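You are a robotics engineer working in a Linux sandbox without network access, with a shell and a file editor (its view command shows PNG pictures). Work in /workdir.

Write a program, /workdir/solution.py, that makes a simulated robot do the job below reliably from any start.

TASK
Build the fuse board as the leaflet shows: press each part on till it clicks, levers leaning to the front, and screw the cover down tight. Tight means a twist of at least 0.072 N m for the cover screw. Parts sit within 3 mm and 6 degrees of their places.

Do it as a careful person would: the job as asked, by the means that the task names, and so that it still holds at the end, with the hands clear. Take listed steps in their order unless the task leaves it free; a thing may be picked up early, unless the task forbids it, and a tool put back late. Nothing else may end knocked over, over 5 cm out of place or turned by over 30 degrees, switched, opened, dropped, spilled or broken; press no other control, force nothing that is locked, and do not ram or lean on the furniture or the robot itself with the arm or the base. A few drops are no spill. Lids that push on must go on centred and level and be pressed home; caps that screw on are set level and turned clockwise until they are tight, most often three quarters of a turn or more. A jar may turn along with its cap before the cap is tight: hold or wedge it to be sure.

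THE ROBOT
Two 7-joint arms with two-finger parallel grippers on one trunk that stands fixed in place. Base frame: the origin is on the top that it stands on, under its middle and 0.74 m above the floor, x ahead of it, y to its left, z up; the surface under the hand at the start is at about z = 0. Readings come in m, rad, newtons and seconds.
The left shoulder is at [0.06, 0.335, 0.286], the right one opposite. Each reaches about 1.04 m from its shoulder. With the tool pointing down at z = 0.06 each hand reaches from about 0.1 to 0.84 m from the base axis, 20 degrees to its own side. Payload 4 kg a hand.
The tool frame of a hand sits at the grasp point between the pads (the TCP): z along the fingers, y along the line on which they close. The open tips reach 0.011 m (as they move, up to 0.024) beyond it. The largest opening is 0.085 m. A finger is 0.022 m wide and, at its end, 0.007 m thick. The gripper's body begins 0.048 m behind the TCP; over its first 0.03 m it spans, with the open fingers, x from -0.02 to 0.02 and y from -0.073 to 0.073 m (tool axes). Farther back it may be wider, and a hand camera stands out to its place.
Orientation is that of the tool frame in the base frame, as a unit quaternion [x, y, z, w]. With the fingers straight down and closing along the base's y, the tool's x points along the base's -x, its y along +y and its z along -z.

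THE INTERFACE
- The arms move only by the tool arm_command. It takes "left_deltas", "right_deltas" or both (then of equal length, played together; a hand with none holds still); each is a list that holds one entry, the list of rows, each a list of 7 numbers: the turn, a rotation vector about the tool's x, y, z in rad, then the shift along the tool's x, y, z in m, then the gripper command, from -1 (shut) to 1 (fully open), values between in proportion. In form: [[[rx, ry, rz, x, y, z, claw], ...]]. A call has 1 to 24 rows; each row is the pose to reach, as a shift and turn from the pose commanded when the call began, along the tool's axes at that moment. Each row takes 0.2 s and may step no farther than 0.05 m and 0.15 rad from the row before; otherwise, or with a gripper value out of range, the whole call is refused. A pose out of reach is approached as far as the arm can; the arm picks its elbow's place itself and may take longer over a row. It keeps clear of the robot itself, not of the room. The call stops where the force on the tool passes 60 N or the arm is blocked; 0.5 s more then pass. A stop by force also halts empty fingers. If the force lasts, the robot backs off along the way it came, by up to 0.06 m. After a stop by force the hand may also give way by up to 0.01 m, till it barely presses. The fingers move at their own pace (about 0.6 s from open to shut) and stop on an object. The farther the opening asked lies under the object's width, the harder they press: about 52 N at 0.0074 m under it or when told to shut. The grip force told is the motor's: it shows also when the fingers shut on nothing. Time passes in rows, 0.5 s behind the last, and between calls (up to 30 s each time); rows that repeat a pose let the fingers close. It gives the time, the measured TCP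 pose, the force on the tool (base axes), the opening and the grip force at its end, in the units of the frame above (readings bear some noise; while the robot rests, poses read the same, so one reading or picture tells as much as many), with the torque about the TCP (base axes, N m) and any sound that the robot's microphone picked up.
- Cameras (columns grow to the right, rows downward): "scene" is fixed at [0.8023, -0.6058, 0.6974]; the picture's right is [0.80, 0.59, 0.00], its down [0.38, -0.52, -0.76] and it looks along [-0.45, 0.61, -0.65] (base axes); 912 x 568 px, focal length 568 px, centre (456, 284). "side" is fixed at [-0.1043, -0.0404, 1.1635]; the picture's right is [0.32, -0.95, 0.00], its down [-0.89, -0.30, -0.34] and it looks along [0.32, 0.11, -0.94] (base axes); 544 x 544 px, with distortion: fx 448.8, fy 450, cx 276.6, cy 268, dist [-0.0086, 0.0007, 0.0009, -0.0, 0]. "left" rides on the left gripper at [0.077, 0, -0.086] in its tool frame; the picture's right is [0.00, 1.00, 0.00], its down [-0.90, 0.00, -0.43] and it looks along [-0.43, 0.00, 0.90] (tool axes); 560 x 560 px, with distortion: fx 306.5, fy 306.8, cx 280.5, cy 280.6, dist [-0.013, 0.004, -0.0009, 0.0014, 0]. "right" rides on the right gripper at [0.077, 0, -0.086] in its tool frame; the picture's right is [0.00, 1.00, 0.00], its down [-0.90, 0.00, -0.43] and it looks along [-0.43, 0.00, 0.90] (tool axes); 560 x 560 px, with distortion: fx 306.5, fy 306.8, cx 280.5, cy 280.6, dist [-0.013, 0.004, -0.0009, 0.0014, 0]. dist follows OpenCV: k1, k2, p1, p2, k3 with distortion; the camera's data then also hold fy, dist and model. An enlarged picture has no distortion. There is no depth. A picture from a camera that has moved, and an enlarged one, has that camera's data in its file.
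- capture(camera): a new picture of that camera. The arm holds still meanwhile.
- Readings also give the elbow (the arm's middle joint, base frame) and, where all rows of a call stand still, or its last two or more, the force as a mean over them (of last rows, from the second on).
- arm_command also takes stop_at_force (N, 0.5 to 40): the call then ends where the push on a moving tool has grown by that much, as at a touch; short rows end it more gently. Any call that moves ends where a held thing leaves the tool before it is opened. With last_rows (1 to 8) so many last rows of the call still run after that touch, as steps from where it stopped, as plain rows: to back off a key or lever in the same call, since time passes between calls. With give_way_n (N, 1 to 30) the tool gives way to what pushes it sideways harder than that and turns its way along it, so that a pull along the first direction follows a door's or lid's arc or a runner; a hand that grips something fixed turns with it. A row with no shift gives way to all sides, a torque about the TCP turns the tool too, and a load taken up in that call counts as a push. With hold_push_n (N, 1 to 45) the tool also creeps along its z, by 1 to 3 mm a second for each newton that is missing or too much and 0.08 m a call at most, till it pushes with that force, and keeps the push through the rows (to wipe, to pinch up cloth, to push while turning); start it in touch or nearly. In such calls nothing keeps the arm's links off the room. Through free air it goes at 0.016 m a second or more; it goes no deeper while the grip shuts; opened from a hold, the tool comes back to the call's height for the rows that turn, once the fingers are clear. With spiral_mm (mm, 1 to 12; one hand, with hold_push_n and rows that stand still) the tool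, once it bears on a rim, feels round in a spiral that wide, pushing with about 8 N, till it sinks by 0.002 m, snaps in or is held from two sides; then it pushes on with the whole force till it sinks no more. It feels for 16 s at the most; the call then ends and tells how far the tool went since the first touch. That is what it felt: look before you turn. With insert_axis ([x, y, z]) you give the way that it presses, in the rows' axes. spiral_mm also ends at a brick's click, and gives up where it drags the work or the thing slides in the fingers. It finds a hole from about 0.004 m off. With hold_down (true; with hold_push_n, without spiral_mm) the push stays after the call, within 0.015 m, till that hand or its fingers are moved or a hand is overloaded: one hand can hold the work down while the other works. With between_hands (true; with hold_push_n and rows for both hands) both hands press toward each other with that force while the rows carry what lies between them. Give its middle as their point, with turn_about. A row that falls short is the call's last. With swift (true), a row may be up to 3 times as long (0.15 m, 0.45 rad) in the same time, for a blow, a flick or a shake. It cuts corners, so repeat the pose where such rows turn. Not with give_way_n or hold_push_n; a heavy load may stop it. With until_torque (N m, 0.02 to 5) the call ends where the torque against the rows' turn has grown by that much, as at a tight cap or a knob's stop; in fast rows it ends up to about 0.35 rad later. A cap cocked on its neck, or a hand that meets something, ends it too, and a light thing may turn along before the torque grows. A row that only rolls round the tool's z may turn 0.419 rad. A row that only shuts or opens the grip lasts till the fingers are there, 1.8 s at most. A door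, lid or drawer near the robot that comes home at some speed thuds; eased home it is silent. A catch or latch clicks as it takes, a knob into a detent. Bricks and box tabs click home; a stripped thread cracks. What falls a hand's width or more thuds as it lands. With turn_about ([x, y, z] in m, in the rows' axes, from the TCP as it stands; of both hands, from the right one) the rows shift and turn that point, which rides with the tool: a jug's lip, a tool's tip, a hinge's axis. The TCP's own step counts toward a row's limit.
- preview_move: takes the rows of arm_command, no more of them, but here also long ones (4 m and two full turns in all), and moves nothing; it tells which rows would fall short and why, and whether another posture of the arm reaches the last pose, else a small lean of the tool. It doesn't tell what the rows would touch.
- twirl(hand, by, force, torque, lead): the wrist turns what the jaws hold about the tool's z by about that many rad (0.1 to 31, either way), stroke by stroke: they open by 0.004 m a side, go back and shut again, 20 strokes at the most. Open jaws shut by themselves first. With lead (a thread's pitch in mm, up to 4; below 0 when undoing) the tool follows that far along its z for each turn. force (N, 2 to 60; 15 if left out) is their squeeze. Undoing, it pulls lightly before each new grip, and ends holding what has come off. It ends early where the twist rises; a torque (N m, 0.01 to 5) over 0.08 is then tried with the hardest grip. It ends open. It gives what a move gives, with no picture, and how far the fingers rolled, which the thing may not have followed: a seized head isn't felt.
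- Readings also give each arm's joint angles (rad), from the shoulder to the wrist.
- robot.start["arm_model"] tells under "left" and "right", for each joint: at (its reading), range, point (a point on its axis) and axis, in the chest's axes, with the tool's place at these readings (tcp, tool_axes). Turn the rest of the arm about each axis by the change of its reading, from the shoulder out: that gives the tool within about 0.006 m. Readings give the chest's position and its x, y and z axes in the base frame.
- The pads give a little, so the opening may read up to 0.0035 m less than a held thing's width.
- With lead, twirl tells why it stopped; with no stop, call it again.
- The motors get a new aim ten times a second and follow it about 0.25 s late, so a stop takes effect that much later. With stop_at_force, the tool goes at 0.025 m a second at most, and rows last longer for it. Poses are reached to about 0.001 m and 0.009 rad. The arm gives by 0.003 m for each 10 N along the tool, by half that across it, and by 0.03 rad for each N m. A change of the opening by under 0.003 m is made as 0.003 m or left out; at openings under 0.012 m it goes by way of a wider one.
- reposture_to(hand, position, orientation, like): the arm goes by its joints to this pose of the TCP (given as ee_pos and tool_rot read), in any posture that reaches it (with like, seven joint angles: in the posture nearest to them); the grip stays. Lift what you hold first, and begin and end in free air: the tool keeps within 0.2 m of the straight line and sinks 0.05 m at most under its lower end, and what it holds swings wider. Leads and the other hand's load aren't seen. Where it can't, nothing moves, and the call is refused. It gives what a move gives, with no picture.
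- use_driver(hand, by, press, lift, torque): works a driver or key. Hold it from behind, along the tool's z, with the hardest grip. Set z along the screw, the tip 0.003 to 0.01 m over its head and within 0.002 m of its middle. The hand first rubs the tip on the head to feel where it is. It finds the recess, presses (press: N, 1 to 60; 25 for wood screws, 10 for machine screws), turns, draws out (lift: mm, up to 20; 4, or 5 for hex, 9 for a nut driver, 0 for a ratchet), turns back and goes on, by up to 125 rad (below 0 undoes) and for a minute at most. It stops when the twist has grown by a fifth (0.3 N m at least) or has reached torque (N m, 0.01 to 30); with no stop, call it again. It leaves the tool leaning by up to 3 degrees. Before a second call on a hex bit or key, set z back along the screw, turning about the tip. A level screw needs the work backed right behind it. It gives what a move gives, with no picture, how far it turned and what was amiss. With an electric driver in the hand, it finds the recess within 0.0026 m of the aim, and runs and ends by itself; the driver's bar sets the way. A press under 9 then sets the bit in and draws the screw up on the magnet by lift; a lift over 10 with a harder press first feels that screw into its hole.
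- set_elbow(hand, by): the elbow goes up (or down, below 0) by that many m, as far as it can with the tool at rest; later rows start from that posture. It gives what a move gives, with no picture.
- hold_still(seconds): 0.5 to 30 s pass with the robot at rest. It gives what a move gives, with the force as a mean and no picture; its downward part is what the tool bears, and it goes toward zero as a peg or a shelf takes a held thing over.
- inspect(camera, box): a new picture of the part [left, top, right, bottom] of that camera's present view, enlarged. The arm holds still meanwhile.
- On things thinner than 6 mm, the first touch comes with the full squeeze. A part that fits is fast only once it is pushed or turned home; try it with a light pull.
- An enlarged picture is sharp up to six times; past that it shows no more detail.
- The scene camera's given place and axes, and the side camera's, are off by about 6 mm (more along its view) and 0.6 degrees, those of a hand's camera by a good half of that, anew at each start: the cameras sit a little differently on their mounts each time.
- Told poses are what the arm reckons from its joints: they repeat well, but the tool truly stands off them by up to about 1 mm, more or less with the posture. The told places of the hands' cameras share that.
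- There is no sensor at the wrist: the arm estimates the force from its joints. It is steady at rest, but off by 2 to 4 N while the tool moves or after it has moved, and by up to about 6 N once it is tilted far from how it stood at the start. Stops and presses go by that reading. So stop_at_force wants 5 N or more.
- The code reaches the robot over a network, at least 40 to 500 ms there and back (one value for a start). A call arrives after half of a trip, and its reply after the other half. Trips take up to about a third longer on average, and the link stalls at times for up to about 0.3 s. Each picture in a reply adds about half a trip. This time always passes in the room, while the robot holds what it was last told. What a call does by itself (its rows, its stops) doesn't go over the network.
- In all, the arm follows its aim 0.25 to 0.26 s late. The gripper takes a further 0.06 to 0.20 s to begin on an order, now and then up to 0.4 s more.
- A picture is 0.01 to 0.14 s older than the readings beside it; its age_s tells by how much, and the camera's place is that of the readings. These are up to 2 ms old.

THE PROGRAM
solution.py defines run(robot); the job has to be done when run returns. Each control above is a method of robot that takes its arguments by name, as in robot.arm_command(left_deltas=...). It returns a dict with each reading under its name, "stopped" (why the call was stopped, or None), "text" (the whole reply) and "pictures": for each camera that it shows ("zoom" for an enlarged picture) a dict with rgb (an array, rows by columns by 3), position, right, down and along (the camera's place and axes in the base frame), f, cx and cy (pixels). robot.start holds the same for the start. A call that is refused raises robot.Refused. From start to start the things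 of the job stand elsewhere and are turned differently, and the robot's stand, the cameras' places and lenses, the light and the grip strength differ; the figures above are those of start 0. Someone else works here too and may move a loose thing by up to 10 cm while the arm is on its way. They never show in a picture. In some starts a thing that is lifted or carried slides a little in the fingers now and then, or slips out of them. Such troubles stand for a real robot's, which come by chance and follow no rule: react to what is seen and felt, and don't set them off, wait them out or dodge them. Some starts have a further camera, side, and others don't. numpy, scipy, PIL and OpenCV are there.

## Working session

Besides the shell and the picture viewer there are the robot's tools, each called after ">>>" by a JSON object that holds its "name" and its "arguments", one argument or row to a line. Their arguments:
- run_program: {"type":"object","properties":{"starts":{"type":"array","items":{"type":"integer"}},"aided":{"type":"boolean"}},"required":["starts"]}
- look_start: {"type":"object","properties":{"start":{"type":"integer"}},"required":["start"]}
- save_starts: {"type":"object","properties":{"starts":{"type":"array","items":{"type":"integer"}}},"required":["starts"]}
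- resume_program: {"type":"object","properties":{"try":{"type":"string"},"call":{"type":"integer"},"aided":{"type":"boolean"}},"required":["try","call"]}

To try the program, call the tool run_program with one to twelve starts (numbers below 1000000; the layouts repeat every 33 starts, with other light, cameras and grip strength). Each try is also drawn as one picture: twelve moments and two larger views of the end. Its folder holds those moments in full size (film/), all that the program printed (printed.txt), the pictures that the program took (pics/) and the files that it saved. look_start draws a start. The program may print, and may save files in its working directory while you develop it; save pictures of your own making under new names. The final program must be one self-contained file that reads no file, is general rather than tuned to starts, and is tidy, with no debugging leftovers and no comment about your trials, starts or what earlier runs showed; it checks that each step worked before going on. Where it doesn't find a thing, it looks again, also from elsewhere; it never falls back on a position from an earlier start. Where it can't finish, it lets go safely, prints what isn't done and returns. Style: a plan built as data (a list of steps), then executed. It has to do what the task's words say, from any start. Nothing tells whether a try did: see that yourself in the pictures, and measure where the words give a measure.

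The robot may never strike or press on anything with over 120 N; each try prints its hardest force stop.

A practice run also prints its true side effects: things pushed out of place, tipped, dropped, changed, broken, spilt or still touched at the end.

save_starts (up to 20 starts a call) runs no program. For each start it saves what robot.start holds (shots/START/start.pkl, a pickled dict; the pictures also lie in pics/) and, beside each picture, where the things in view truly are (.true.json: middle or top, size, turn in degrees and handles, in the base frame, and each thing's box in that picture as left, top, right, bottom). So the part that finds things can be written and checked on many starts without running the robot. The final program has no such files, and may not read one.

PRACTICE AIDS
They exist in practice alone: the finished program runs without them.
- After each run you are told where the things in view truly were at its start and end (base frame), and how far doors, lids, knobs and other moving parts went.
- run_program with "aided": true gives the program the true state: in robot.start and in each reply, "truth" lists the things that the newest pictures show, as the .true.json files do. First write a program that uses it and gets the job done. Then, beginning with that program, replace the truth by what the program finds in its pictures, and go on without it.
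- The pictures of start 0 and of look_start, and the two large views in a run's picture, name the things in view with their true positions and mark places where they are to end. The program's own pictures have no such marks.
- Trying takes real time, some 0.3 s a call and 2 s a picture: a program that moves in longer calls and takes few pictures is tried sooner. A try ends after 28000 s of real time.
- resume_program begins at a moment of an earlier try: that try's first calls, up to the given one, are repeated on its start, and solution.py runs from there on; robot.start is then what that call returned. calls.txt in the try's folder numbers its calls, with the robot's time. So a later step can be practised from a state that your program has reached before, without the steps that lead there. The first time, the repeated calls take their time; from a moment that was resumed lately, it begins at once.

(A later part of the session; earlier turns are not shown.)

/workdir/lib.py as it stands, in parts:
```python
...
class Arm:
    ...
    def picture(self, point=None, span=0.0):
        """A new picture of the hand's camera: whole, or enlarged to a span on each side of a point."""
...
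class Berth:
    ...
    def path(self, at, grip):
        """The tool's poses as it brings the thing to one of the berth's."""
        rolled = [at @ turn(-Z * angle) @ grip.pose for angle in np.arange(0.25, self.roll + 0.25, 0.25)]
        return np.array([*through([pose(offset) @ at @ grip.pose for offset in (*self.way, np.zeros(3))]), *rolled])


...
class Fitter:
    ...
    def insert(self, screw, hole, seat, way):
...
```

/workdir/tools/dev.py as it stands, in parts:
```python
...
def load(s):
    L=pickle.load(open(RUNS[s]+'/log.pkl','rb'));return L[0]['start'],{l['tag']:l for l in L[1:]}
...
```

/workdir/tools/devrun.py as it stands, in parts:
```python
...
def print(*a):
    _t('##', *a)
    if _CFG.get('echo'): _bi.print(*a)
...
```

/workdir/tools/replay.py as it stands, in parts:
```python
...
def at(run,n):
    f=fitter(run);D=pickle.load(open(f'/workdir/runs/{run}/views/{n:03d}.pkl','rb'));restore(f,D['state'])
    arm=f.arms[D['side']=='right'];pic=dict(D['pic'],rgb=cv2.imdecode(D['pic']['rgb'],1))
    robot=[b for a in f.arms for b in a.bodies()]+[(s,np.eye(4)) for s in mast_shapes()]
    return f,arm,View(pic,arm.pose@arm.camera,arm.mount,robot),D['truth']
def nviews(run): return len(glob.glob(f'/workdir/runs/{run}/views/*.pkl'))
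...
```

```bash
cd /workdir; cat tools/devrun.py; cat tools/replay.py; cat tmp/d39.py; cat tmp/d42.py
```

```text
# ================================================================ development harness
import pickle as _pk, time as _tm, os as _os, sys as _sys, traceback as _tb, builtins as _bi, resource as _rs
_CFG = eval(open('/workdir/tmp/cfg.txt').read())
_LOG = open('trace.txt', 'w'); _ST = dict(calls=0, t=0.0, pic=None, truth={}, fitter=None); _VIEWS = []
np.set_printoptions(precision=1, suppress=True, linewidth=200)
def _t(*a): _bi.print(f"[{_ST['calls']} {_ST['t']:.0f}s]", *a, file=_LOG, flush=True)
def print(*a):
    _t('##', *a)
    if _CFG.get('echo'): _bi.print(*a)
class _Spy:
    def __init__(s, r): s.r, s.Refused, s.start = r, r.Refused, r.start
    def __getattr__(s, n):
        def f(**k):
            _ST['calls'] += 1
            if _ST['calls'] > _CFG.get('maxcalls', 1e9): raise ZeroDivisionError('maxcalls')
            o = getattr(s.r, n)(**k); _ST['t'] = o.get('time_s', _ST['t'])
            for t in o.get('truth') or []: _ST['truth'][t['name']] = t
            side = k.get('hand') or k.get('camera') or ('left' if 'left_deltas' in k else 'right')
            if side not in ('left', 'right'): return o
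            _ST.setdefault('tz', []).append(o.get(side + '_wrist_torque', [0] * 3)[2])
            rows = k.get(side + '_deltas', [[]])[0]
            extra = [l for l in o['text'].split('\n') if not l.startswith(('left_', 'right_', 'chest', 'time_s', 'left j', 'right j'))]
            if n not in ('capture', 'inspect'):
                _t(' ', side[0], n.replace('arm_command', 'mv'), len(rows), {a: b for a, b in k.items() if a not in ('left_deltas', 'right_deltas', 'hand', 'position', 'orientation', 'like')} or '',
                   np.array(o[side + '_ee_pos']) * 1000, 'F', np.array(o[side + '_ft_force']), 'op %.1f' % (o[side + '_opening'] * 1000), 'g', o[side + '_gripper_force'], *(['Tz %.2f' % o[side + '_wrist_torque'][2]] if 'hold_push_n' in k else []),
                   *(['q', np.array(o[side + '_joint angles'])] if len(rows) > 6 and not k.get('stop_at_force') or not rows else []), *extra)
            return o
        return f
def _wrap(cls, name, after):
    old = getattr(cls, name)
    def new(self, *a, **k):
        t = _tm.process_time(); r = old(self, *a, **k); after(self, r, _tm.process_time() - t, *a, **k); return r
    setattr(cls, name, new)
def _state(f):
    return dict(things={t.name: (t.pose, t.loose, t.seen and (t.seen.grade, next(i for i, x in enumerate(t.templates) if x is t.seen.template), t.seen.shown), t.nest is not None, t.home, t.sockets) for t in f.planner.things},
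                arms=[(a.mount.copy(), a.load and a.load.name, a.grip and vars(a.grip), a.claw, a.pose, a.q, a.opening) for a in f.arms], bench=f.planner.bench,
                fix=[(s.vertices, T) for s, T in f.planner.fixtures[2:]], calls=_ST['calls'], extra={k: v for k, v in vars(f).items() if isinstance(v, (dict, set)) and k != 'things'})
def _restore(f, S):
    for t in f.planner.things:
        t.pose, t.loose, s, nest, t.home, t.sockets = S['things'][t.name]; t.nest = t.nest if nest else None
        t.seen = s and Sighting(s[0], t.pose, t.templates[s[1]], s[2])
    for a, (m, load, grip, claw, *_) in zip(f.arms, S['arms']):
        a.mount[:] = m; a.claw = claw; a.load = load and f.things[load]; a.grip = grip and Grip(**grip)
    f.planner.bench = S['bench']; f.planner.fixtures += [(Shape([('', v)]), T) for v, T in S['fix']]; _ST['calls'] = S['calls']; vars(f).update(S.get('extra', {}))
def _looked(self, v, dt, arm, *a, **k):
    _t('  look', arm.side, len(_VIEWS)); _VIEWS.append(0)
    pic = dict(v.picture, rgb=cv2.imencode('.png', v.picture['rgb'])[1])
    _pk.dump(dict(pic=pic, side=arm.side, state=_state(_ST['fitter']), truth=dict(_ST['truth'])), open('views/%03d.pkl' % (len(_VIEWS) - 1), 'wb'))
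def _found(self, r, dt, things, *a, **k): _t('  find %.1fs' % dt, *[f"{t.name}:{t.seen.grade:.2f}@{t.middle * 1000}" if t in r else t.name + ':NONE' for t in things])
def _sensed(self, r, dt, arm, *a, **k):
    near = min(arm.load.grips, key=lambda g: np.dot(gap(g.pose, arm.grip.pose), (1, .03))); D = inv(near.pose @ shift(z=.02)) @ arm.grip.pose @ shift(z=.02)
    _t('  in hand %.1fs' % dt, arm.load.name, 'support %.2f' % r, D[:3, 3] * 1000, rotvec(D) / DEG)
_wrap(Scout, 'look', _looked); _wrap(Scout, 'find', _found); _wrap(Scout, 'sense_load', _sensed)
_wrap(Scout, 'anchor', lambda s, r, dt, v, t: _ST.setdefault('anch', []).append('None' if r is None else str((apply(r, t.middle) - t.middle) @ t.pose[:3, :3] * 1000)))
_oldinit = Landing.__init__
def _init(self, *a, **k): _ST['L'] = self; _oldinit(self, *a, **k); _t('  helper', self.helper and (self.helper.side, (self.helper.pose[:3, 2] @ self.target[:3, :3]).round(1)))
Landing.__init__ = _init
def _gauged(s, r, dt, holder, views, anchor):
    thing = holder.load
    T = _ST['L'].target if 'L' in _ST else thing.pose; B = s.box.pose[:3, :3]; tr = _ST['truth'].get(_TN.get(thing.name, thing.name))
    _t('  gauge' if holder else '## seat', '%.2f' % r.support, (r.pose - T)[:3, 3] @ B * 1000, rotvec(r.pose @ inv(T)) @ B / DEG, 'anch', *_ST.pop('anch', []),
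       *(['true', (tr['centre'] - apply(T, thing.shape.middle)) @ B * 1000] if tr else []))
_TN = {'green bar': 'green terminal bar', 'blue bar': 'blue terminal bar', 'isolator': 'main isolator', 'blank': 'blank module', 'cover': 'fuse board cover', 'screwdriver': 'green screwdriver'}
_wrap(Scout, 'gauge', _gauged)
def _seated(s, r, dt):
    B = s.scout.box.pose[:3, :3]; tr = _ST['truth'].get('fuse board cover')
    _t('## seat', (s.thing.pose - s.target)[:3, 3] @ B * 1000, rotvec(s.thing.pose @ inv(s.target)) @ B / DEG, *(['true', (tr['centre'] - apply(s.target, s.thing.shape.middle)) @ B * 1000] if tr else []))
_wrap(Landing, 'check_seat', _seated)
_wrap(Landing, 'touch', lambda s, r, dt, *a: _t('## touched' if s.thing.name == 'cover' else '  touched', '%.1f' % (s.height * 1000)))
_wrap(Scout, 'sight', lambda s, r, dt, t, v, sp, *a: sp[2] == 0 and _t('  sight', t.name, '%.2f' % r.support))
_wrap(Scout, 'centre', lambda s, r, dt, *a: _t('  centre', r[0][:3, 3] * 1000, '%.2f' % r[1]))
_wrap(Winder, 'stroke', lambda s, r, dt, *a: _t('  stroke %.0f' % (r[0] / DEG), r[1], 'seats', len(s.seats), 'tip', (s.tip - s.head) * 1000, 'head', round((s.head[2] - s.top) * 1000, 1), 'recess', (s.recess() - s.head)[:2] * 1000))
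_wrap(Winder, 'push', lambda s, r, dt, n: n > 2 and _t('  landed', (s.tip - s.head) * 1000))
_wrap(Winder, 'wind', lambda s, r, dt, *a: _t('## wound', len(s.twists), 'max %.2f' % (max(_ST['tz'][-4:]) - np.median(s.twists))))
_wrap(Scout, 'calibrate', lambda s, r, dt, *a: _t('  cal', s.box.pose[:2, 3] * 1000, *[a.mount * 1000 for a in s.planner.arms]))
_wrap(Planner, 'route', lambda s, r, dt, *a: (r is None or dt > 1.5) and _t('  route %.1fs' % dt, 'NONE' if r is None else len(r)))
_wrap(Hands, 'approach', lambda s, r, dt, *a: _t('  approach %.1fs' % dt, r and (r[0].side, r[1].width, round(r[1].cost, 2), round(math.degrees(math.acos(min(1, -r[0].pose[2, 2])))))))
_DROP = dict(_CFG.get('drop', {}))
def _drop(arm):
    name = arm.load.name; _DROP[name] -= 1
    if _ST['start'] in _CFG.get('aside', ()):
        pl = _ST['fitter'].planner; rng = np.random.default_rng(_ST['start'] + _ST['calls'])
        for _ in range(30):
            goal = shift(*rng.normal(0, 0.06, 2), 0.03) @ arm.pose
            if gap(goal, arm.pose)[0] > 0.06 and _ST['fitter'].pilot.drive(arm, goal): break
    arm.set_claw(arm.opening + 8); arm.set_claw(0)
    raise Snag(f'INJECTED drop of {name}')
_oldcheck = Hands.check_load
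def _check(self, arm):
    if _DROP.get(arm.load.name, 0) > 0 and _sys._getframe(1).f_code.co_name == (lambda d: d.get(_ST['start'], 'pick') if isinstance(d, dict) else d)(_CFG.get('dropat', 'pick')): _drop(arm)
    return _oldcheck(self, arm)
Hands.check_load = _check
_carry = carry_out
def run(robot):
    _os.makedirs('views', exist_ok=True); t0 = _tm.time(); spy = _Spy(robot); first = 0; start = _ST['start'] = int(_os.getcwd().split('start')[-1])
    if 'resume' in _CFG:
        d, first = _CFG['resume']; spy.start = {**_pk.load(open(f'/workdir/runs/{d}/start.pkl', 'rb')), **{k: v for k, v in robot.start.items() if k != 'pictures'}}
    _pk.dump(_pk.load(open(f'/workdir/runs/{d}/start.pkl', 'rb')) if first else dict(robot.start), open('start.pkl', 'wb'))
    f = _ST['fitter'] = Fitter(spy, make_things()); plan = make_plan(); snags = 0
    if first:
        o = _pk.load(open('start.pkl', 'rb'))
        for a in f.arms: a.camera = Arm(type('R', (), dict(start=o)), a.side).camera
        _restore(f, _pk.load(open(f'/workdir/runs/{d}/state{first}.pkl', 'rb')))
    try:
        if 'exp' in _CFG: return experiment(f, robot)
        for i, (label, action, arguments) in enumerate(plan):
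            if i < first: continue
            _pk.dump(_state(f), open(f'state{i}.pkl', 'wb'))
            if i not in _CFG.get('steps', range(99)): continue
            if i >= _CFG.get('until', 99): break
            print('STEP', i, label); _carry(f, action, arguments)
        _t('## END')
    except Stuck as e:
        _t('## STUCK', e); _bi.print('STUCK', e)
        if hasattr(f, 'give_up'): f.give_up()
    except Exception: _t('## CRASH', _tb.format_exc()); _bi.print('CRASH')
    _t('## cpu %.0f wall %.0f mem %d' % (_tm.process_time(), _tm.time() - t0, _rs.getrusage(0).ru_maxrss // 1024))
from dev import *
TN={'green bar':'green terminal bar','blue bar':'blue terminal bar','isolator':'main isolator','blank':'blank module','cover':'fuse board cover','screwdriver':'green screwdriver'}
_F={}
def restore(f,S):
    for t in f.planner.things:
        t.pose,t.loose,s,*m=S['things'].get(t.name) or S['things'].get({'first screw':'left screw','second screw':'right screw'}.get(t.name),(None,t.loose,None))
        if m: t.nest=(f.things['screw holder'],shift(-.022 if 'first' in t.name else .022,0,.006)) if m[0] else None
        t.seen=s and Sighting(s[0],t.pose,t.templates[s[1]],s[2])
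    for a,(m,load,grip,claw,P,q,op) in zip(f.arms,S['arms']):
        a.mount[:]=m;a.claw=claw;a.load=load and f.things[{'left screw':'first screw','right screw':'second screw'}.get(load,load)];a.grip=grip and Grip(**grip);a.pose=P;a.q=q;a.opening=op
    f.planner.bench=S['bench'];f.planner.fixtures[2:]=[(Shape([('',v)]),T) for v,T in S['fix']]
def fitter(run):
    if run not in _F:
        st=pickle.load(open(f'/workdir/runs/{run}/start.pkl','rb'))
        _F[run]=Fitter(type('R',(),dict(start=st)),make_things())
    return _F[run]
def state(run,k):
    f=fitter(run);restore(f,pickle.load(open(f'/workdir/runs/{run}/state{k}.pkl','rb')));return f
def at(run,n):
    f=fitter(run);D=pickle.load(open(f'/workdir/runs/{run}/views/{n:03d}.pkl','rb'));restore(f,D['state'])
    arm=f.arms[D['side']=='right'];pic=dict(D['pic'],rgb=cv2.imdecode(D['pic']['rgb'],1))
    robot=[b for a in f.arms for b in a.bodies()]+[(s,np.eye(4)) for s in mast_shapes()]
    return f,arm,View(pic,arm.pose@arm.camera,arm.mount,robot),D['truth']
def nviews(run): return len(glob.glob(f'/workdir/runs/{run}/views/*.pkl'))
def tru(T,name): 
    t=T.get(TN.get(name,name));return t and np.array(t['centre'])
def runs(p): return sorted((d.split('/')[-1] for d in glob.glob(f'/workdir/runs/{p}*')),key=lambda d:(d.split('_')[0],int(d.split('start')[1])))
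import sys,re; sys.path.insert(0,'/workdir/tools')
from replay import *
def view_at(run,call):
    L=open(f'runs/{run}/trace.txt').read().split('\n')
    return next(int(l.split()[-1]) for l in L if l.startswith(f'[{call} ') and ' look ' in l)
if __name__=='__main__':
  ims=[]
  for run,calls,p in (('054_start1',(106,107,109,110,117,118,125,126,128),(.243,.262,.010)),('054_start2',(110,123,129,134,135,138,139,269,270),(.227,.228,.0186)),('054_start7',(105,106),(.332,.22,.08)),('054_start1',(143,),(.316,.208,.08)),('054_start1',(270,),(.316,-.038,.08)),('054_start4',(170,),(.315,.307,.08)),('054_start4',(222,),(.315,.061,.08))):
    for c in calls:
        f,arm,v,T=at(run,view_at(run,c)); z=v.focal[0]>400
        im=draw(v,[],1 if z else 5,(p,140)); cv2.putText(im,f'{run[4:]} {c}',(5,20),0,0.6,(0,0,255),2); ims.append(im)
  while len(ims)%6: ims.append(ims[0]*0)
  cv2.imwrite('tmp/o.png',np.vstack([np.hstack(ims[i:i+6]) for i in range(0,len(ims),6)]))
  s=f.things['first screw']; R=s.rests[0]
  for g in s.grips[-42:]:
    t=R@g.pose; print(g.width,g.ready,round(math.degrees(math.acos(-t[2,2]))),round(math.degrees(math.acos(-g.pose[2,2]))),*(round(gripper_shape(w).lowest(t)*1000,1) for w in (g.width,g.ready)),end=' | ')
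import sys,re; sys.path.insert(0,'/workdir/tools'); sys.path.insert(0,'/workdir/tmp')
from replay import *
from d39 import view_at
import time
def tilt(T): return round(math.degrees(math.acos(np.clip(-T[2,2],-1,1))))
for run,calls,name in (('054_start1',(106,107,109,110,118,126),'first'),('054_start2',(110,123,129,134,135,139,270),'first'),('054_start7',(105,106),'first'),('054_start4',(102,103,107,122),'first'),('054_start1',(164,165,168,185),'second')):
  for c in calls:
    f,arm,v,T=at(run,view_at(run,c)); s=f.things[name+' screw']; s.pose=s.nest=None
    ctr=v.pose[:3,3]+v.pose[:3,2]*((0.02-v.pose[2,3])/v.pose[2,2]); z=v.focal[0]>400
    t=time.time(); r=f.scout.find([s],[(v,ctr,0.06 if z else 0.22)],[v]); print(run,c,'Z' if z else ' ','%.1fs'%(time.time()-t), r and (round(s.seen.grade,2), (s.middle*1000).round(1), s.templates.index(s.seen.template)))
  if r:
        P=f.planner
        hole=f.box.pose@pose((-.123,0,.077)); b=f.berth((0,0,4-SCREW_DEPTH),[(0,0,40),(0,0,12)],ROUND,47*DEG,hole)
        t=time.time(); fin=P.finishers(s,b); print('  finishers',len(fin),'%.1fs'%(time.time()-t))
        for a,g in itertools.islice(P.first_holds(s,fin),3):
            st=P.stopover(a,s,g,fin); st2=P.stopover(a,s,g,P.passers(s,fin))
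            print('   ',a.side,g.width,g.ready,tilt(s.pose@g.pose),tilt(g.pose),any(g is x[1] and a is x[0] for x in fin),*[x is not None and ((x[:3,3]*1000).round(),x[2,2].round(1)) for x in (st,st2)],'%.1fs'%(time.time()-t))
for g in s.grips[168:]:
    print(g.width,g.ready,tilt(g.pose),[(tilt(R@g.pose),round(gripper_shape(g.width).lowest(R@g.pose)*1000,1)) for R in (*s.rests,s.tumbles[0]) if from_above(R@g.pose)])
```

```bash
cd /workdir; awk '/STEP 13/{p=1} /STEP 14/{p=0} p' runs/055_start10/trace.txt | grep -v "look " | cut -c1-200 | tail -n 40
```

```text
[48 124s] ## STEP 13 put on the cover
[49 154s]   l mv 11  [508.3 329.2 341.9] F [-0.4 -1.7  0. ] op 74.4 g 0.1 q [ 0.   0.2  0.1  1.5 -0.1  1.2  0.7]
[50 157s]   l mv 11  [428.9 449.6 185.1] F [-0.1 -2.6 -0.4] op 74.4 g 0.1 q [ 0.   0.3  0.4  2.  -0.2  0.8 -0.2]
[51 159s]   l mv 7  [348.5 485.3 119.9] F [-1.2 -0.9 -1.9] op 74.4 g 0.0 q [-0.   0.4  0.6  2.2 -0.3  0.7 -0.7]
[51 159s]   approach 0.3s ('left', 56, 0.0, 0)
[52 159s]   find 0.2s cover:0.75@[359.2 483.8  25. ]
[53 160s]   l mv 1  [349.6 483.7 118.2] F [-1.2 -0.6 -1.2] op 74.4 g 0.0
[54 164s]   l mv 15 {'stop_at_force': 9} [348.6 484.9  59.6] F [ 0.6 -1.4  0.2] op 74.4 g 0.0
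[55 166s]   l mv 2  [348.9 484.9  59.6] F [ 0.3 -0.3  1.2] op 55.5 g 53.8
[56 167s]   l mv 5  [348.4 485.  120.1] F [-1.7 -0.8 -6.3] op 55.5 g 53.6
[57 167s]   in hand 0.5s cover support 0.72 [ 0.8 -0.4 -1. ] [-0.2 -0.  -0. ]
[58 172s]   l mv 15  [254.9 135.6 160.4] F [-1.1 -0.1 -3.9] op 55.5 g 53.3 q [ 0.2  0.2 -0.7  2.2  0.2  0.8 -2.6]
[59 172s]   in hand 0.5s cover support 0.71 [ 0.8 -0.4 -0.9] [-0.2 -0.  -0. ]
[60 177s]   r mv 11  [ 435.6 -126.9  309.8] F [ 0.5 -1.9 -0.6] op 85.3 g 0.1 q [-0.1  0.3 -0.4  1.6 -0.4  1.3  0.8]
[61 179s]   r mv 6  [349.9  23.6 209.6] F [ 0.9 -2.3 -1.5] op 85.3 g 0.1
[61 179s]   helper ('right', array([-0.4, -0.5, -0.8]))
[62 179s]   in hand 0.6s cover support 0.71 [ 0.8 -0.4 -0.9] [-0.2  0.  -0. ]
[63 179s]   gauge 0.76 [ 0.2 -0.1 60.4] [-0.1 -0.   0.1] anch [0.1 0.2 0.3] [ 0.6 -0.   0.1] true [ 0.  -0.3 61. ]
[64 182s]   l mv 1  [255.4 136.4 162.7] F [-1.  -0.1 -4.6] op 55.5 g 53.5
[65 183s]   l mv 1  [255.  135.1 162. ] F [-0.8 -0.1 -4.4] op 55.5 g 53.7
[66 184s]   l mv 1  [254.4 136.3 162.1] F [-0.8 -0.1 -4.3] op 55.5 g 53.9
[67 184s]   l mv 1  [254.9 135.3 162.2] F [-1.1 -0.6 -4.7] op 55.5 g 54.1
[68 185s]   l mv 1  [254.9 135.8 161.9] F [-1.4 -0.4 -4.9] op 55.5 g 53.7
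[69 187s]   l mv 6 {'stop_at_force': 9} [255.1 135.9 138. ] F [-0.8  0.2 -5. ] op 55.5 g 53.4
[70 187s]   in hand 0.6s cover support 0.74 [ 0.8 -0.4 -1. ] [-0.2 -0.  -0.1]
[71 187s]   gauge 0.76 [ 0.1  0.6 38.7] [ 0.5 -0.2  0. ] anch [-0.   0.2 -0.1] [ 0.2 -0.2 -0. ] true [ 0.   0.7 39. ]
[72 190s]   l mv 1  [255.3 135.8 137.8] F [-1.1  0.3 -4.7] op 55.5 g 53.7
[73 190s]   in hand 0.6s cover support 0.75 [ 0.8 -0.4 -1. ] [-0.2 -0.  -0.1]
[74 190s]   gauge 0.77 [-0.3  0.1 37.7] [0.1 0.3 0. ] anch [-0.1  0.  -0.4] [ 0.3 -0.2  0.1] true [ 0.   0.7 38. ]
[75 198s]   l mv 24 {'stop_at_force': 9} [254.9 135.7 101.9] F [ 0.2 -0.5 -4.7] op 55.5 g 53.7
[76 200s]   l mv 5 {'stop_at_force': 9} [255.4 135.1  99. ] F [-0.1 -0.4 -5.1] op 55.5 g 53.6 stopped in row 5 (left hand): the force on the tool changed by as much as was asked; the commanded pose no
[76 200s] ## touched -1.1
[77 201s]   l mv 2  [255.5 135.1  99.1] F [-0.1 -0.4 -0.4] op 63.3 g 0.1
[78 202s]   l mv 4  [255.5 135.8 159.1] F [ 0.1 -0.7 -1.5] op 63.3 g 0.1
[80 202s] ## seat [0. 0. 0.] [0. 0. 0.] true [1.  0.7 0. ]
```

View /workdir/runs/055_start10/film.png

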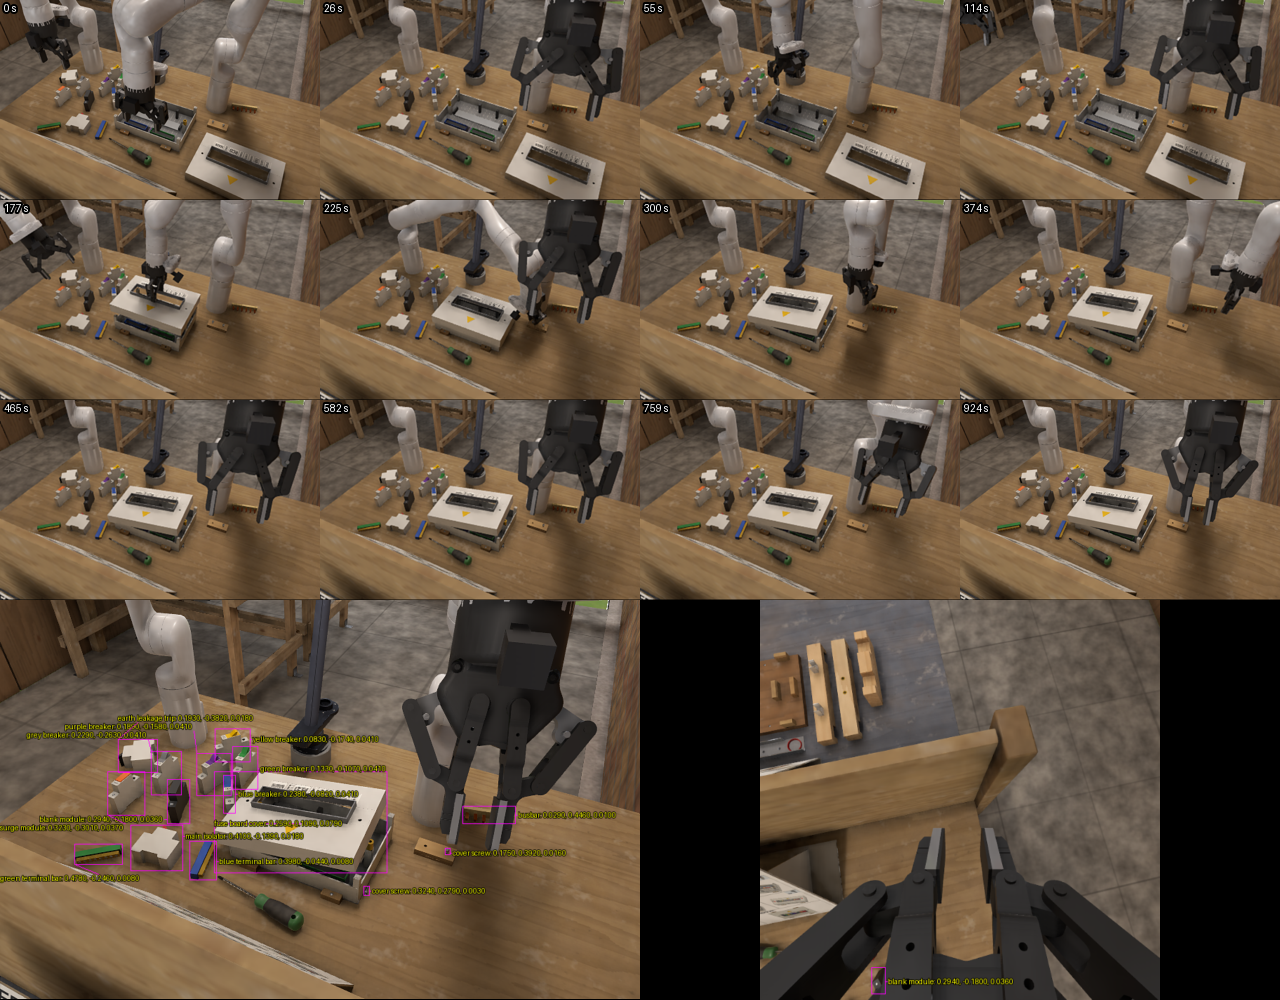

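```bash
cd /workdir; awk '/STEP 14/{p=1} p' runs/055_start10/trace.txt | cut -c1-260 | head -n 52; python - <<'E'
import sys; sys.path.insert(0,'tools')
from replay import *
for n in range(nviews('055_start10')):
    D=pickle.load(open(f'runs/055_start10/views/{n:03d}.pkl','rb'))
    t=D['truth'].get('fuse board cover')
    if D['state']['calls']>78 and D['state']['calls']<130: print(n,D['state']['calls'],t and (np.array(t['centre'])*1000).round())
E
```

```text
[80 202s] ## STEP 14 set a screw in the left hole
[81 212s]   l mv 11  [525.5 366.  433.8] F [-1.3 -2.  -0.5] op 63.3 g 0.1 q [-0.3  0.1 -0.4  1.5  0.2  1.2 -0.7]
[82 214s]   l mv 5  [622.2 448.5 536.3] F [-0.2 -1.2  0.3] op 63.3 g 0.0
[83 217s]   r mv 11  [232.5 245.7 138.3] F [ 0.2 -1.3 -0.7] op 22.4 g 0.0 q [ 1.1  0.8 -0.   1.4 -0.4  0.9 -0.8]
[84 219s]   r mv 6  [178.2 346.8 106.5] F [ 0.8 -1.2 -0.7] op 22.4 g 0.1
[84 219s]   approach 0.8s ('right', 9, 0.09, 15)
[85 219s]   look right 25
[86 219s]   look right 26
[86 219s]   sight first screw 0.71
[87 221s]   r mv 1  [177.4 348.3 106.1] F [-0.4 -1.6 -0.8] op 22.4 g 0.1
[88 225s]   r mv 16 {'stop_at_force': 9} [178.6 346.7  45.8] F [ 0.8 -1.1  0. ] op 22.4 g 0.0
[89 226s]   r mv 2  [178.7 346.7  46.1] F [ 1.1 -0.8  0.2] op 8.8 g 53.7
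[90 228s]   r mv 5  [178.6 346.5 106.4] F [ 0.4 -1.4 -0.3] op 8.8 g 53.1
[91 228s]   look right 27
[92 230s]   r mv 6  [266.7 255.  148.1] F [ 0.2 -2.  -0.2] op 8.8 g 53.9
[93 231s]   r mv 2  [266.6 255.1 147.7] F [ 0.3 -0.9 -0.1] op 17.2 g 0.1
[94 233s]   r mv 2  [266.6 255.1 147.7] F [ 0.5 -0.8 -0.2] op 0.0 g 38.1
[94 233s] ##   INJECTED drop of first screw
[95 234s]   l mv 2  [622.  448.4 536.2] F [ 0.  -1.1  0.3] op 63.3 g 0.1
[96 235s]   r mv 2  [266.6 255.1 147.7] F [ 0.6 -0.8 -0.2] op 0.0 g 38.5
[97 236s]   r mv 2  [266.6 255.1 147.7] F [ 0.5 -0.7 -0.4] op 84.8 g 0.0
[98 240s]   r mv 10  [435.9 -78.8 334. ] F [ 0.8  0.7 -0.6] op 84.8 g 0.0 q [ 1.   0.3  0.5  1.5 -0.   1.3 -1.2]
[99 242s]   r mv 10  [ 605.8 -414.3  517.4] F [0.3 1.  0.1] op 84.8 g 0.0 q [ 0.4  0.2  0.7  1.1 -0.2  1.3  0. ]
[100 244s]   r mv 2  [ 622.7 -447.5  536.1] F [-0.1  0.2  1.5] op 84.8 g 0.1
[101 247s]   l mv 11  [471.2 369.7 376.4] F [ 0.2 -0.9 -1.2] op 63.3 g 0.0 q [-0.9  0.1 -0.6  1.6 -0.3  1.2  1.6]
[102 250s]   l mv 12  [321.1 290.2 217. ] F [-1.5 -0.4 -0.1] op 63.3 g 0.0 q [-0.7  0.2 -0.9  2.1  0.1  1.1  2.4]
[103 250s]   look left 28
[103 250s]   find 2.7s first screw:0.55@[179.1 387.   25. ]
[104 250s]   look left 29
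[104 250s]   find 0.7s first screw:0.51@[178.3 387.7  25. ]
[105 263s]   l mv 11  [470.9 369.6 376.7] F [-2.1 -2.3 -2.6] op 63.3 g 0.1 q [-0.9  0.1 -0.6  1.6 -0.3  1.2  1.6]
[106 266s]   l mv 12  [622.9 448.6 535.5] F [ 0.5 -0.5 -0.6] op 63.3 g 0.1 q [-0.5  0.3 -0.4  1.   0.2  1.3 -0.1]
[107 269s]   r mv 10  [ 446.8 -116.2  366.8] F [-0.6 -0.1  0.1] op 22.0 g 0.0 q [ 1.   0.2  0.5  1.5  0.1  1.3 -1. ]
[108 272s]   r mv 10  [268.4 219.5 198.9] F [-0.2 -0.2 -0.2] op 22.0 g 0.1 q [ 1.3  0.7  0.3  1.2 -0.3  1.2 -1.6]
[109 274s]   r mv 6  [180.3 384.6 115.1] F [ 1.2 -0.7 -0.5] op 22.0 g 0.0
[109 274s]   approach 0.5s ('right', 9, 0.09, 15)
[110 274s]   look right 30
[110 274s]   find 2.1s first screw:0.47@[179.3 388.8  25. ]
[111 274s]   look right 31
[111 274s]   find 0.7s first screw:0.53@[179.3 388.8  25. ]
[112 279s]   r mv 1  [181.6 387.7 115.6] F [ 0.7 -0.7 -0.3] op 22.0 g 0.1
[113 283s]   r mv 16 {'stop_at_force': 9} [181.3 386.   54.2] F [ 0.8 -2.3 -0.1] op 22.0 g 0.0
[114 284s]   r mv 2  [181.4 386.1  54.4] F [ 0.9 -2.2 -0.1] op 0.0 g 42.5
[115 286s]   r mv 2  [181.4 386.1  54.3] F [ 0.8 -2.1  0. ] op 22.0 g 0.1
[116 287s]   r mv 3  [181.9 386.7 115.7] F [-0.2 -1.5 -1.2] op 22.0 g 0.1
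[117 290s]   r mv 10  [358.1  52.5 284.2] F [0.8 0.1 0.8] op 22.0 g 0.1 q [ 1.2  0.4  0.3  1.4 -0.1  1.2 -1.4]
[118 293s]   r mv 10  [ 534.6 -277.5  454.1] F [-0.9  0.4  1.5] op 22.0 g 0.1 q [ 0.7  0.1  0.5  1.4  0.1  1.3 -0.5]
[119 295s]   r mv 6  [ 622.9 -448.7  536.7] F [-0.7  1.3  0.5] op 22.0 g 0.0
[120 298s]   l mv 11  [397.1 394.9 351. ] F [ 0.  -0.3  0.4] op 63.3 g 0.2 q [-0.3 -0.  -0.4  1.8  0.3  1.3 -1.8]
[121 300s]   l mv 9  [235.3 356.9 216.8] F [ 0.  -0.7  0.1] op 63.3 g 0.0 q [-0.4 -0.1 -0.3  2.3  0.   1.1 -2.6]
[122 300s]   look left 32
[122 300s]   find 3.2s first screw:0.66@[175.8 391.8  25. ]
23 79 [266. 134.  65.]
24 80 [266. 134.  65.]
25 85 [266. 134.  65.]
26 86 [266. 134.  65.]
27 91 [266. 134.  65.]
28 103 [259. 109.  79.]
29 104 [259. 109.  79.]
30 110 [259. 109.  79.]
31 111 [259. 109.  79.]
32 122 [259. 109.  79.]
33 123 [259. 109.  79.]
34 125 [259. 109.  79.]
35 128 [259. 109.  79.]
```

```bash
cd /workdir; sed -n 88,104p runs/055_start10/calls.txt | cut -c1-200; python - <<'E'
import sys; sys.path.insert(0,'tools')
from replay import *
ims=[]
for n in (25,27,28):
    f,arm,v,T=at('055_start10',n); ims.append(cv2.resize(v.picture['rgb'][...,::-1],(560,560)))
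a=np.hstack(ims)
b=np.hstack([cv2.resize(cv2.imread(f'runs/055_start10/film/{x}'),(840,523)) for x in ('05_225s.png','06_300s.png')])
cv2.imwrite('tmp/o.png',np.vstack([a,b]))
E
```

```text
88 224.8 s arm_command
89 226.3 s arm_command
90 227.9 s arm_command
91 228.1 s capture
92 230.1 s arm_command
93 231.3 s arm_command
94 232.6 s arm_command
95 233.6 s arm_command
96 234.6 s arm_command
97 236.3 s arm_command
98 239.7 s arm_command
99 242.5 s arm_command
100 243.6 s arm_command
101 246.6 s arm_command
102 249.6 s arm_command
103 249.9 s capture
104 252.9 s inspect
```

View /workdir/tmp/o.png

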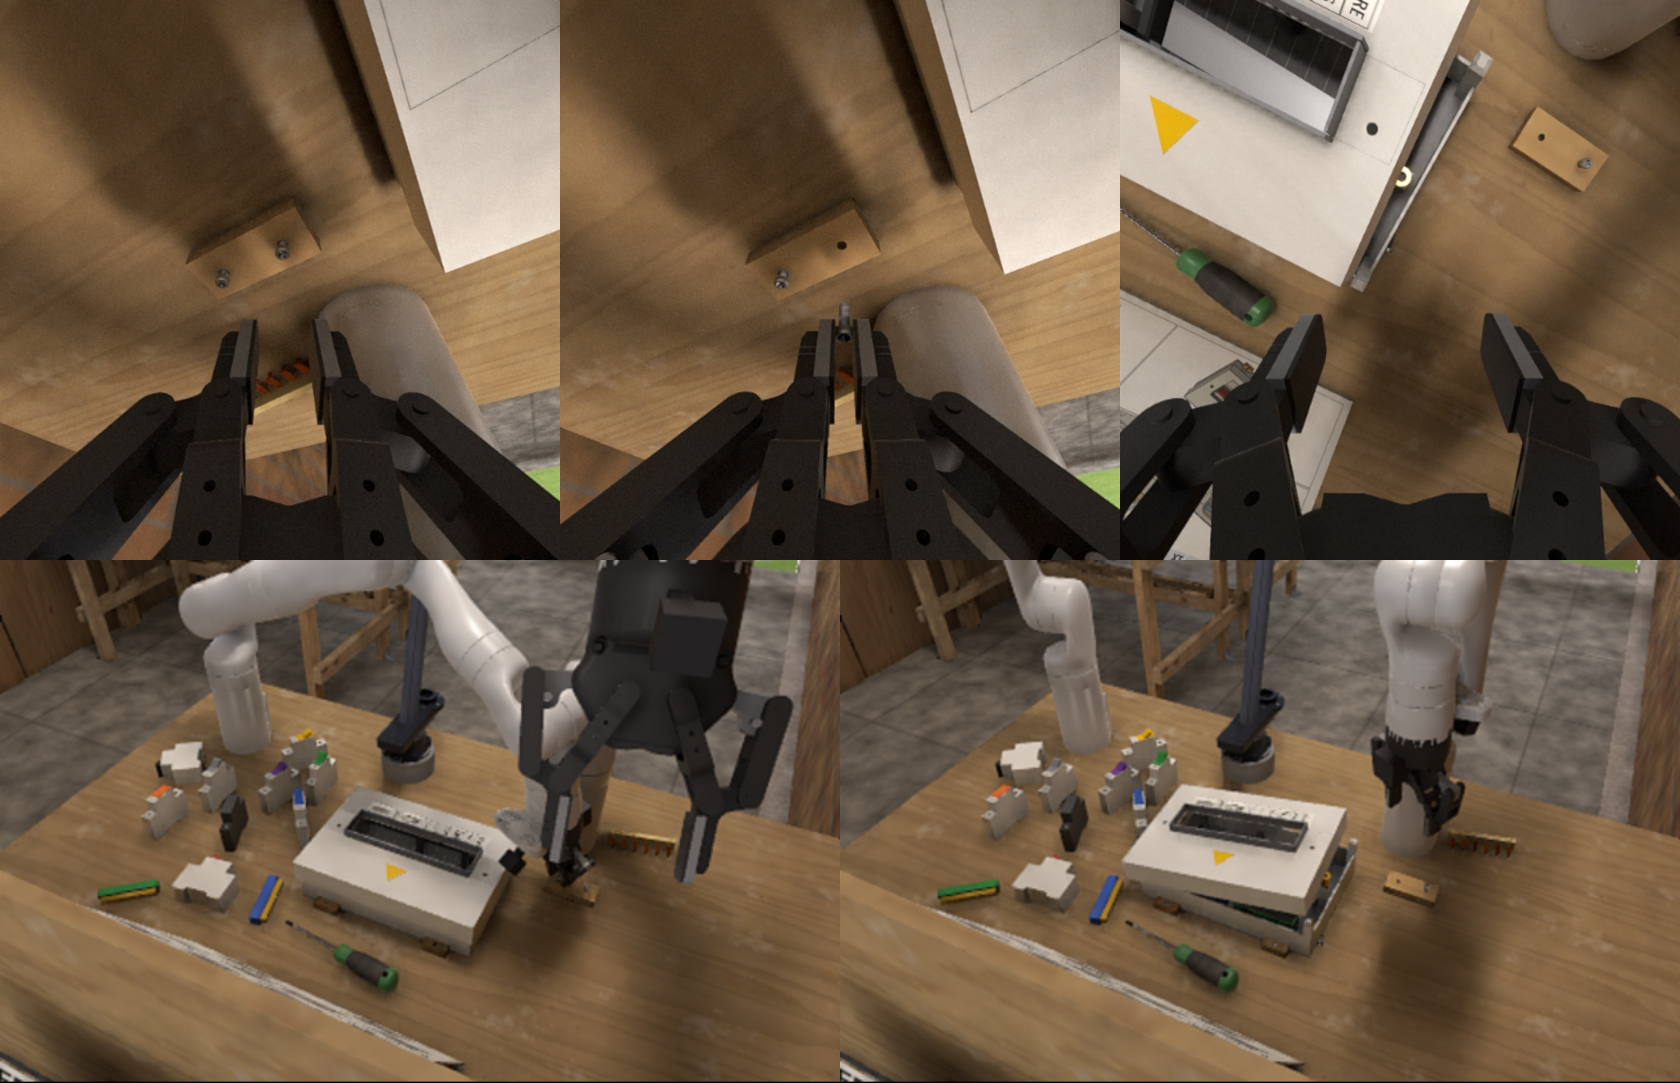

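```bash
cd /workdir; cp solution.py tmp/solution_dev_055.py; cat > solution.py <<'E'
def run(robot):
    for cam in ('scene',):
        o = robot.capture(camera=cam)
        print([ (t['name'], t['centre']) for t in o.get('truth') or [] if 'cover' in t['name']])
E
```

```text
(no output)
```

>>> {"name": "resume_program", "arguments": {
  "try": "055_start10",
  "call": 96,
  "aided": true
}}

```text
start 10: the program ran to its end; ended at 235 s after 1 calls; force stops 0; side effects: none; picture: runs/056_start10/film.png
truly, at the start (base frame, m): fuse board cover middle [0.359, 0.484, 0.025], turned -93.0 degrees; blank module middle [0.294, -0.18, 0.036], turned -70.0 degrees; green breaker middle [0.133, -0.107, 0.041], turned -88.0 degrees; yellow breaker middle [0.083, -0.174, 0.041], turned -128.0 degrees; grey breaker middle [0.229, -0.263, 0.041], turned -86.0 degrees; blue breaker middle [0.238, -0.082, 0.041], turned -54.0 degrees; purple breaker middle [0.189, -0.158, 0.041], turned -104.0 degrees; earth leakage trip middle [0.193, -0.382, 0.018], turned -92.0 degrees; surge module middle [0.323, -0.301, 0.037], turned -91.0 degrees; main isolator middle [0.41, -0.139, 0.018], turned 150.0 degrees; busbar middle [0.029, 0.446, 0.01], turned -78.0 degrees; green terminal bar middle [0.478, -0.246, 0.008], turned 130.0 degrees; blue terminal bar middle [0.398, -0.044, 0.008], turned -165.0 degrees; cover screw middle [0.175, 0.392, 0.016], turned -90.0 degrees; cover screw middle [0.175, 0.348, 0.016], turned -90.0 degrees; leaflet middle [0.607, 0.121, 0.133], turned -91.0 degrees
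truly, at the end (base frame, m): fuse board cover middle [0.259, 0.109, 0.079], turned -86.0 degrees; blank module middle [0.294, -0.18, 0.036], turned -70.0 degrees; green breaker middle [0.133, -0.107, 0.041], turned -88.0 degrees; yellow breaker middle [0.083, -0.174, 0.041], turned -128.0 degrees; grey breaker middle [0.229, -0.263, 0.041], turned -86.0 degrees; blue breaker middle [0.238, -0.082, 0.041], turned -54.0 degrees; purple breaker middle [0.189, -0.158, 0.041], turned -104.0 degrees; earth leakage trip middle [0.193, -0.382, 0.018], turned -92.0 degrees; surge module middle [0.323, -0.301, 0.037], turned -91.0 degrees; main isolator middle [0.41, -0.139, 0.018], turned 150.0 degrees; busbar middle [0.029, 0.446, 0.01], turned -78.0 degrees; green terminal bar middle [0.478, -0.246, 0.008], turned 130.0 degrees; blue terminal bar middle [0.398, -0.044, 0.008], turned -165.0 degrees; cover screw middle [0.175, 0.392, 0.016], turned -90.0 degrees; cover screw middle [0.324, 0.279, 0.003], turned -71.0 degrees; green screwdriver middle [0.437, 0.104, 0.015], turned -100.0 degrees
[('fuse board cover', [0.259, 0.109, 0.079]), ('cover screw', [0.175, 0.392, 0.016]), ('cover screw', [0.324, 0.279, 0.003])]
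```

>>> {"name": "resume_program", "arguments": {
  "try": "055_start10",
  "call": 92,
  "aided": true
}}

```text
start 10: the program ran to its end; ended at 230 s after 1 calls; force stops 0; side effects: cu screw1 is still touched; picture: runs/057_start10/film.png
truly, at the start (base frame, m): fuse board cover middle [0.359, 0.484, 0.025], turned -93.0 degrees; blank module middle [0.294, -0.18, 0.036], turned -70.0 degrees; green breaker middle [0.133, -0.107, 0.041], turned -88.0 degrees; yellow breaker middle [0.083, -0.174, 0.041], turned -128.0 degrees; grey breaker middle [0.229, -0.263, 0.041], turned -86.0 degrees; blue breaker middle [0.238, -0.082, 0.041], turned -54.0 degrees; purple breaker middle [0.189, -0.158, 0.041], turned -104.0 degrees; earth leakage trip middle [0.193, -0.382, 0.018], turned -92.0 degrees; surge module middle [0.323, -0.301, 0.037], turned -91.0 degrees; main isolator middle [0.41, -0.139, 0.018], turned 150.0 degrees; busbar middle [0.029, 0.446, 0.01], turned -78.0 degrees; green terminal bar middle [0.478, -0.246, 0.008], turned 130.0 degrees; blue terminal bar middle [0.398, -0.044, 0.008], turned -165.0 degrees; cover screw middle [0.175, 0.392, 0.016], turned -90.0 degrees; cover screw middle [0.175, 0.348, 0.016], turned -90.0 degrees; leaflet middle [0.607, 0.121, 0.133], turned -91.0 degrees
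truly, at the end (base frame, m): fuse board cover middle [0.266, 0.134, 0.065], turned -90.0 degrees; blank module middle [0.294, -0.18, 0.036], turned -70.0 degrees; green breaker middle [0.133, -0.107, 0.041], turned -88.0 degrees; yellow breaker middle [0.083, -0.174, 0.041], turned -128.0 degrees; grey breaker middle [0.229, -0.263, 0.041], turned -86.0 degrees; blue breaker middle [0.238, -0.082, 0.041], turned -54.0 degrees; purple breaker middle [0.189, -0.158, 0.041], turned -104.0 degrees; earth leakage trip middle [0.193, -0.382, 0.018], turned -92.0 degrees; surge module middle [0.323, -0.301, 0.037], turned -91.0 degrees; main isolator middle [0.41, -0.139, 0.018], turned 150.0 degrees; busbar middle [0.029, 0.446, 0.01], turned -78.0 degrees; green terminal bar middle [0.478, -0.246, 0.008], turned 130.0 degrees; blue terminal bar middle [0.398, -0.044, 0.008], turned -165.0 degrees; cover screw middle [0.175, 0.392, 0.016], turned -90.0 degrees; cover screw middle [0.264, 0.258, 0.117], turned -120.0 degrees; green screwdriver middle [0.437, 0.104, 0.015], turned -100.0 degrees
[('fuse board cover', [0.266, 0.134, 0.065]), ('cover screw', [0.175, 0.392, 0.016])]
```

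```bash
cd /workdir; cp tmp/solution_dev_055.py solution.py; for b in 043 044 045 046 047 048 049 050 051 052; do n=$(ls -d runs/${b}_* 2>/dev/null | wc -l); echo "== $b ($n)"; for d in runs/${b}_*; do f=$d/trace.txt; [ -f $f ] || f=$d/printed.txt; grep -h "no longer held\|wasn't lifted\|has slid\|left the tool\|leaves the tool\|shut to" $f | grep -v " mv " | sed "s|^|$(basename $d) |" | cut -c1-120; done; done
```

```text
== 043 (8)
043_start16 [892 1371s] ##   the screwdriver has slid off the left screw
043_start16 [917 1405s] ##   the screwdriver has slid off the left screw
043_start4 [107 225s] ##   the fingers shut to 0 mm at the blue bar
== 044 (1)
044_start4 [784 1482s] ##   the left screw is no longer held as it was
== 045 (1)
== 046 (8)
046_start22 [1027 1712s] ##   the screwdriver has slid off the right screw
046_start22 [1061 1751s] ##   the screwdriver has slid off the right screw
046_start22 [1102 1797s] ##   the screwdriver has slid off the right screw
046_start22 [1145 1866s] ##   the screwdriver has slid off the right screw
046_start22 [1189 1934s] ##   the screwdriver has slid off the right screw
046_start5 [258 497s] ##   the surge module has slid in the fingers
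046_start5 [275 533s] ##   the surge module has slid in the fingers
046_start5 [529 958s] ##   the yellow breaker has slid in the fingers
046_start8 [226 478s] ##   the isolator wasn't lifted: stopped in row 5 (right hand): the held thing left the tool; the 
== 047 (9)
047_start17 [517 1076s] ##   the left arm was stopped: stopped in row 4 (left hand): the held thing left the tool; the c
047_start17 [956 1935s] ##   the screwdriver has slid off the left screw
047_start18 [218 440s] ##   the surge module has slid in the fingers
047_start18 [659 1134s] ##   the cover wasn't lifted: stopped in row 5 (right hand): the held thing left the tool; the c
047_start21 [287 561s] ##   the earth leakage trip wasn't lifted: stopped in row 5 (right hand): the held thing left the
047_start23 [57 173s] ##   the green bar is no longer held as it was
== 048 (9)
048_start24 [175 386s] ##   the right arm was stopped: stopped in row 5 (right hand): the held thing left the tool; the 
048_start26 [544 1101s] ##   the blank has slid in the fingers
048_start30 [512 884s] ##   the green breaker wasn't lifted: stopped in row 5 (right hand): the held thing left the tool
048_start30 [660 1156s] ##   the busbar wasn't lifted: stopped in row 5 (right hand): the held thing left the tool; the 
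048_start30 [722 1280s] ##   the busbar has slid in the fingers
048_start30 [751 1335s] ##   the busbar has slid in the fingers
048_start32 [54 171s] ##   the green bar wasn't lifted: stopped in row 5 (right hand): the held thing left the tool; the
== 049 (9)
049_start18 [460 841s] ##   the yellow breaker has slid in the fingers
049_start27 [302 534s] ##   the right arm was stopped: stopped in row 8 (right hand): the held thing left the tool; the 
049_start8 [124 300s] ##   the right arm was stopped: stopped in row 5 (right hand): the held thing left the tool; the c
049_start8 [257 567s] ##   the surge module wasn't lifted: stopped in row 4 (right hand): the held thing left the tool; 
049_start8 [584 1112s] ##   the fingers shut to 0 mm at the busbar
== 050 (10)
050_start201   the screwdriver has slid off the left screw
050_start206   the isolator wasn't lifted: stopped in row 5 (left hand): the held thing left the tool; the commanded pos
050_start206   the yellow breaker has slid in the fingers
050_start209   the green bar wasn't lifted: stopped in row 5 (right hand): the held thing left the tool; the commanded p
050_start209   the surge module wasn't lifted: stopped in row 5 (right hand): the held thing left the tool; the commande
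== 051 (10)
== 052 (10)
052_start204 [244 520s] ##   the surge module wasn't lifted: stopped in row 5 (left hand): the held thing left the tool;
052_start206 [240 492s] ##   the surge module wasn't lifted: stopped in row 5 (right hand): the held thing left the tool
052_start206 [520 979s] ##   the green breaker wasn't lifted: stopped in row 5 (right hand): the held thing left the too
052_start206 [882 1642s] ##   the screwdriver has slid off the left screw
052_start209 [180 371s] ##   the isolator wasn't lifted: stopped in row 5 (right hand): the held thing left the tool; th
052_start209 [261 513s] ##   the surge module wasn't lifted: stopped in row 5 (right hand): the held thing left the tool
052_start312 [513 860s] ##   the yellow breaker wasn't lifted: stopped in row 5 (right hand): the held thing left the to
052_start313 [1101 1898s] ##   the screwdriver has slid too far to be handed over
```

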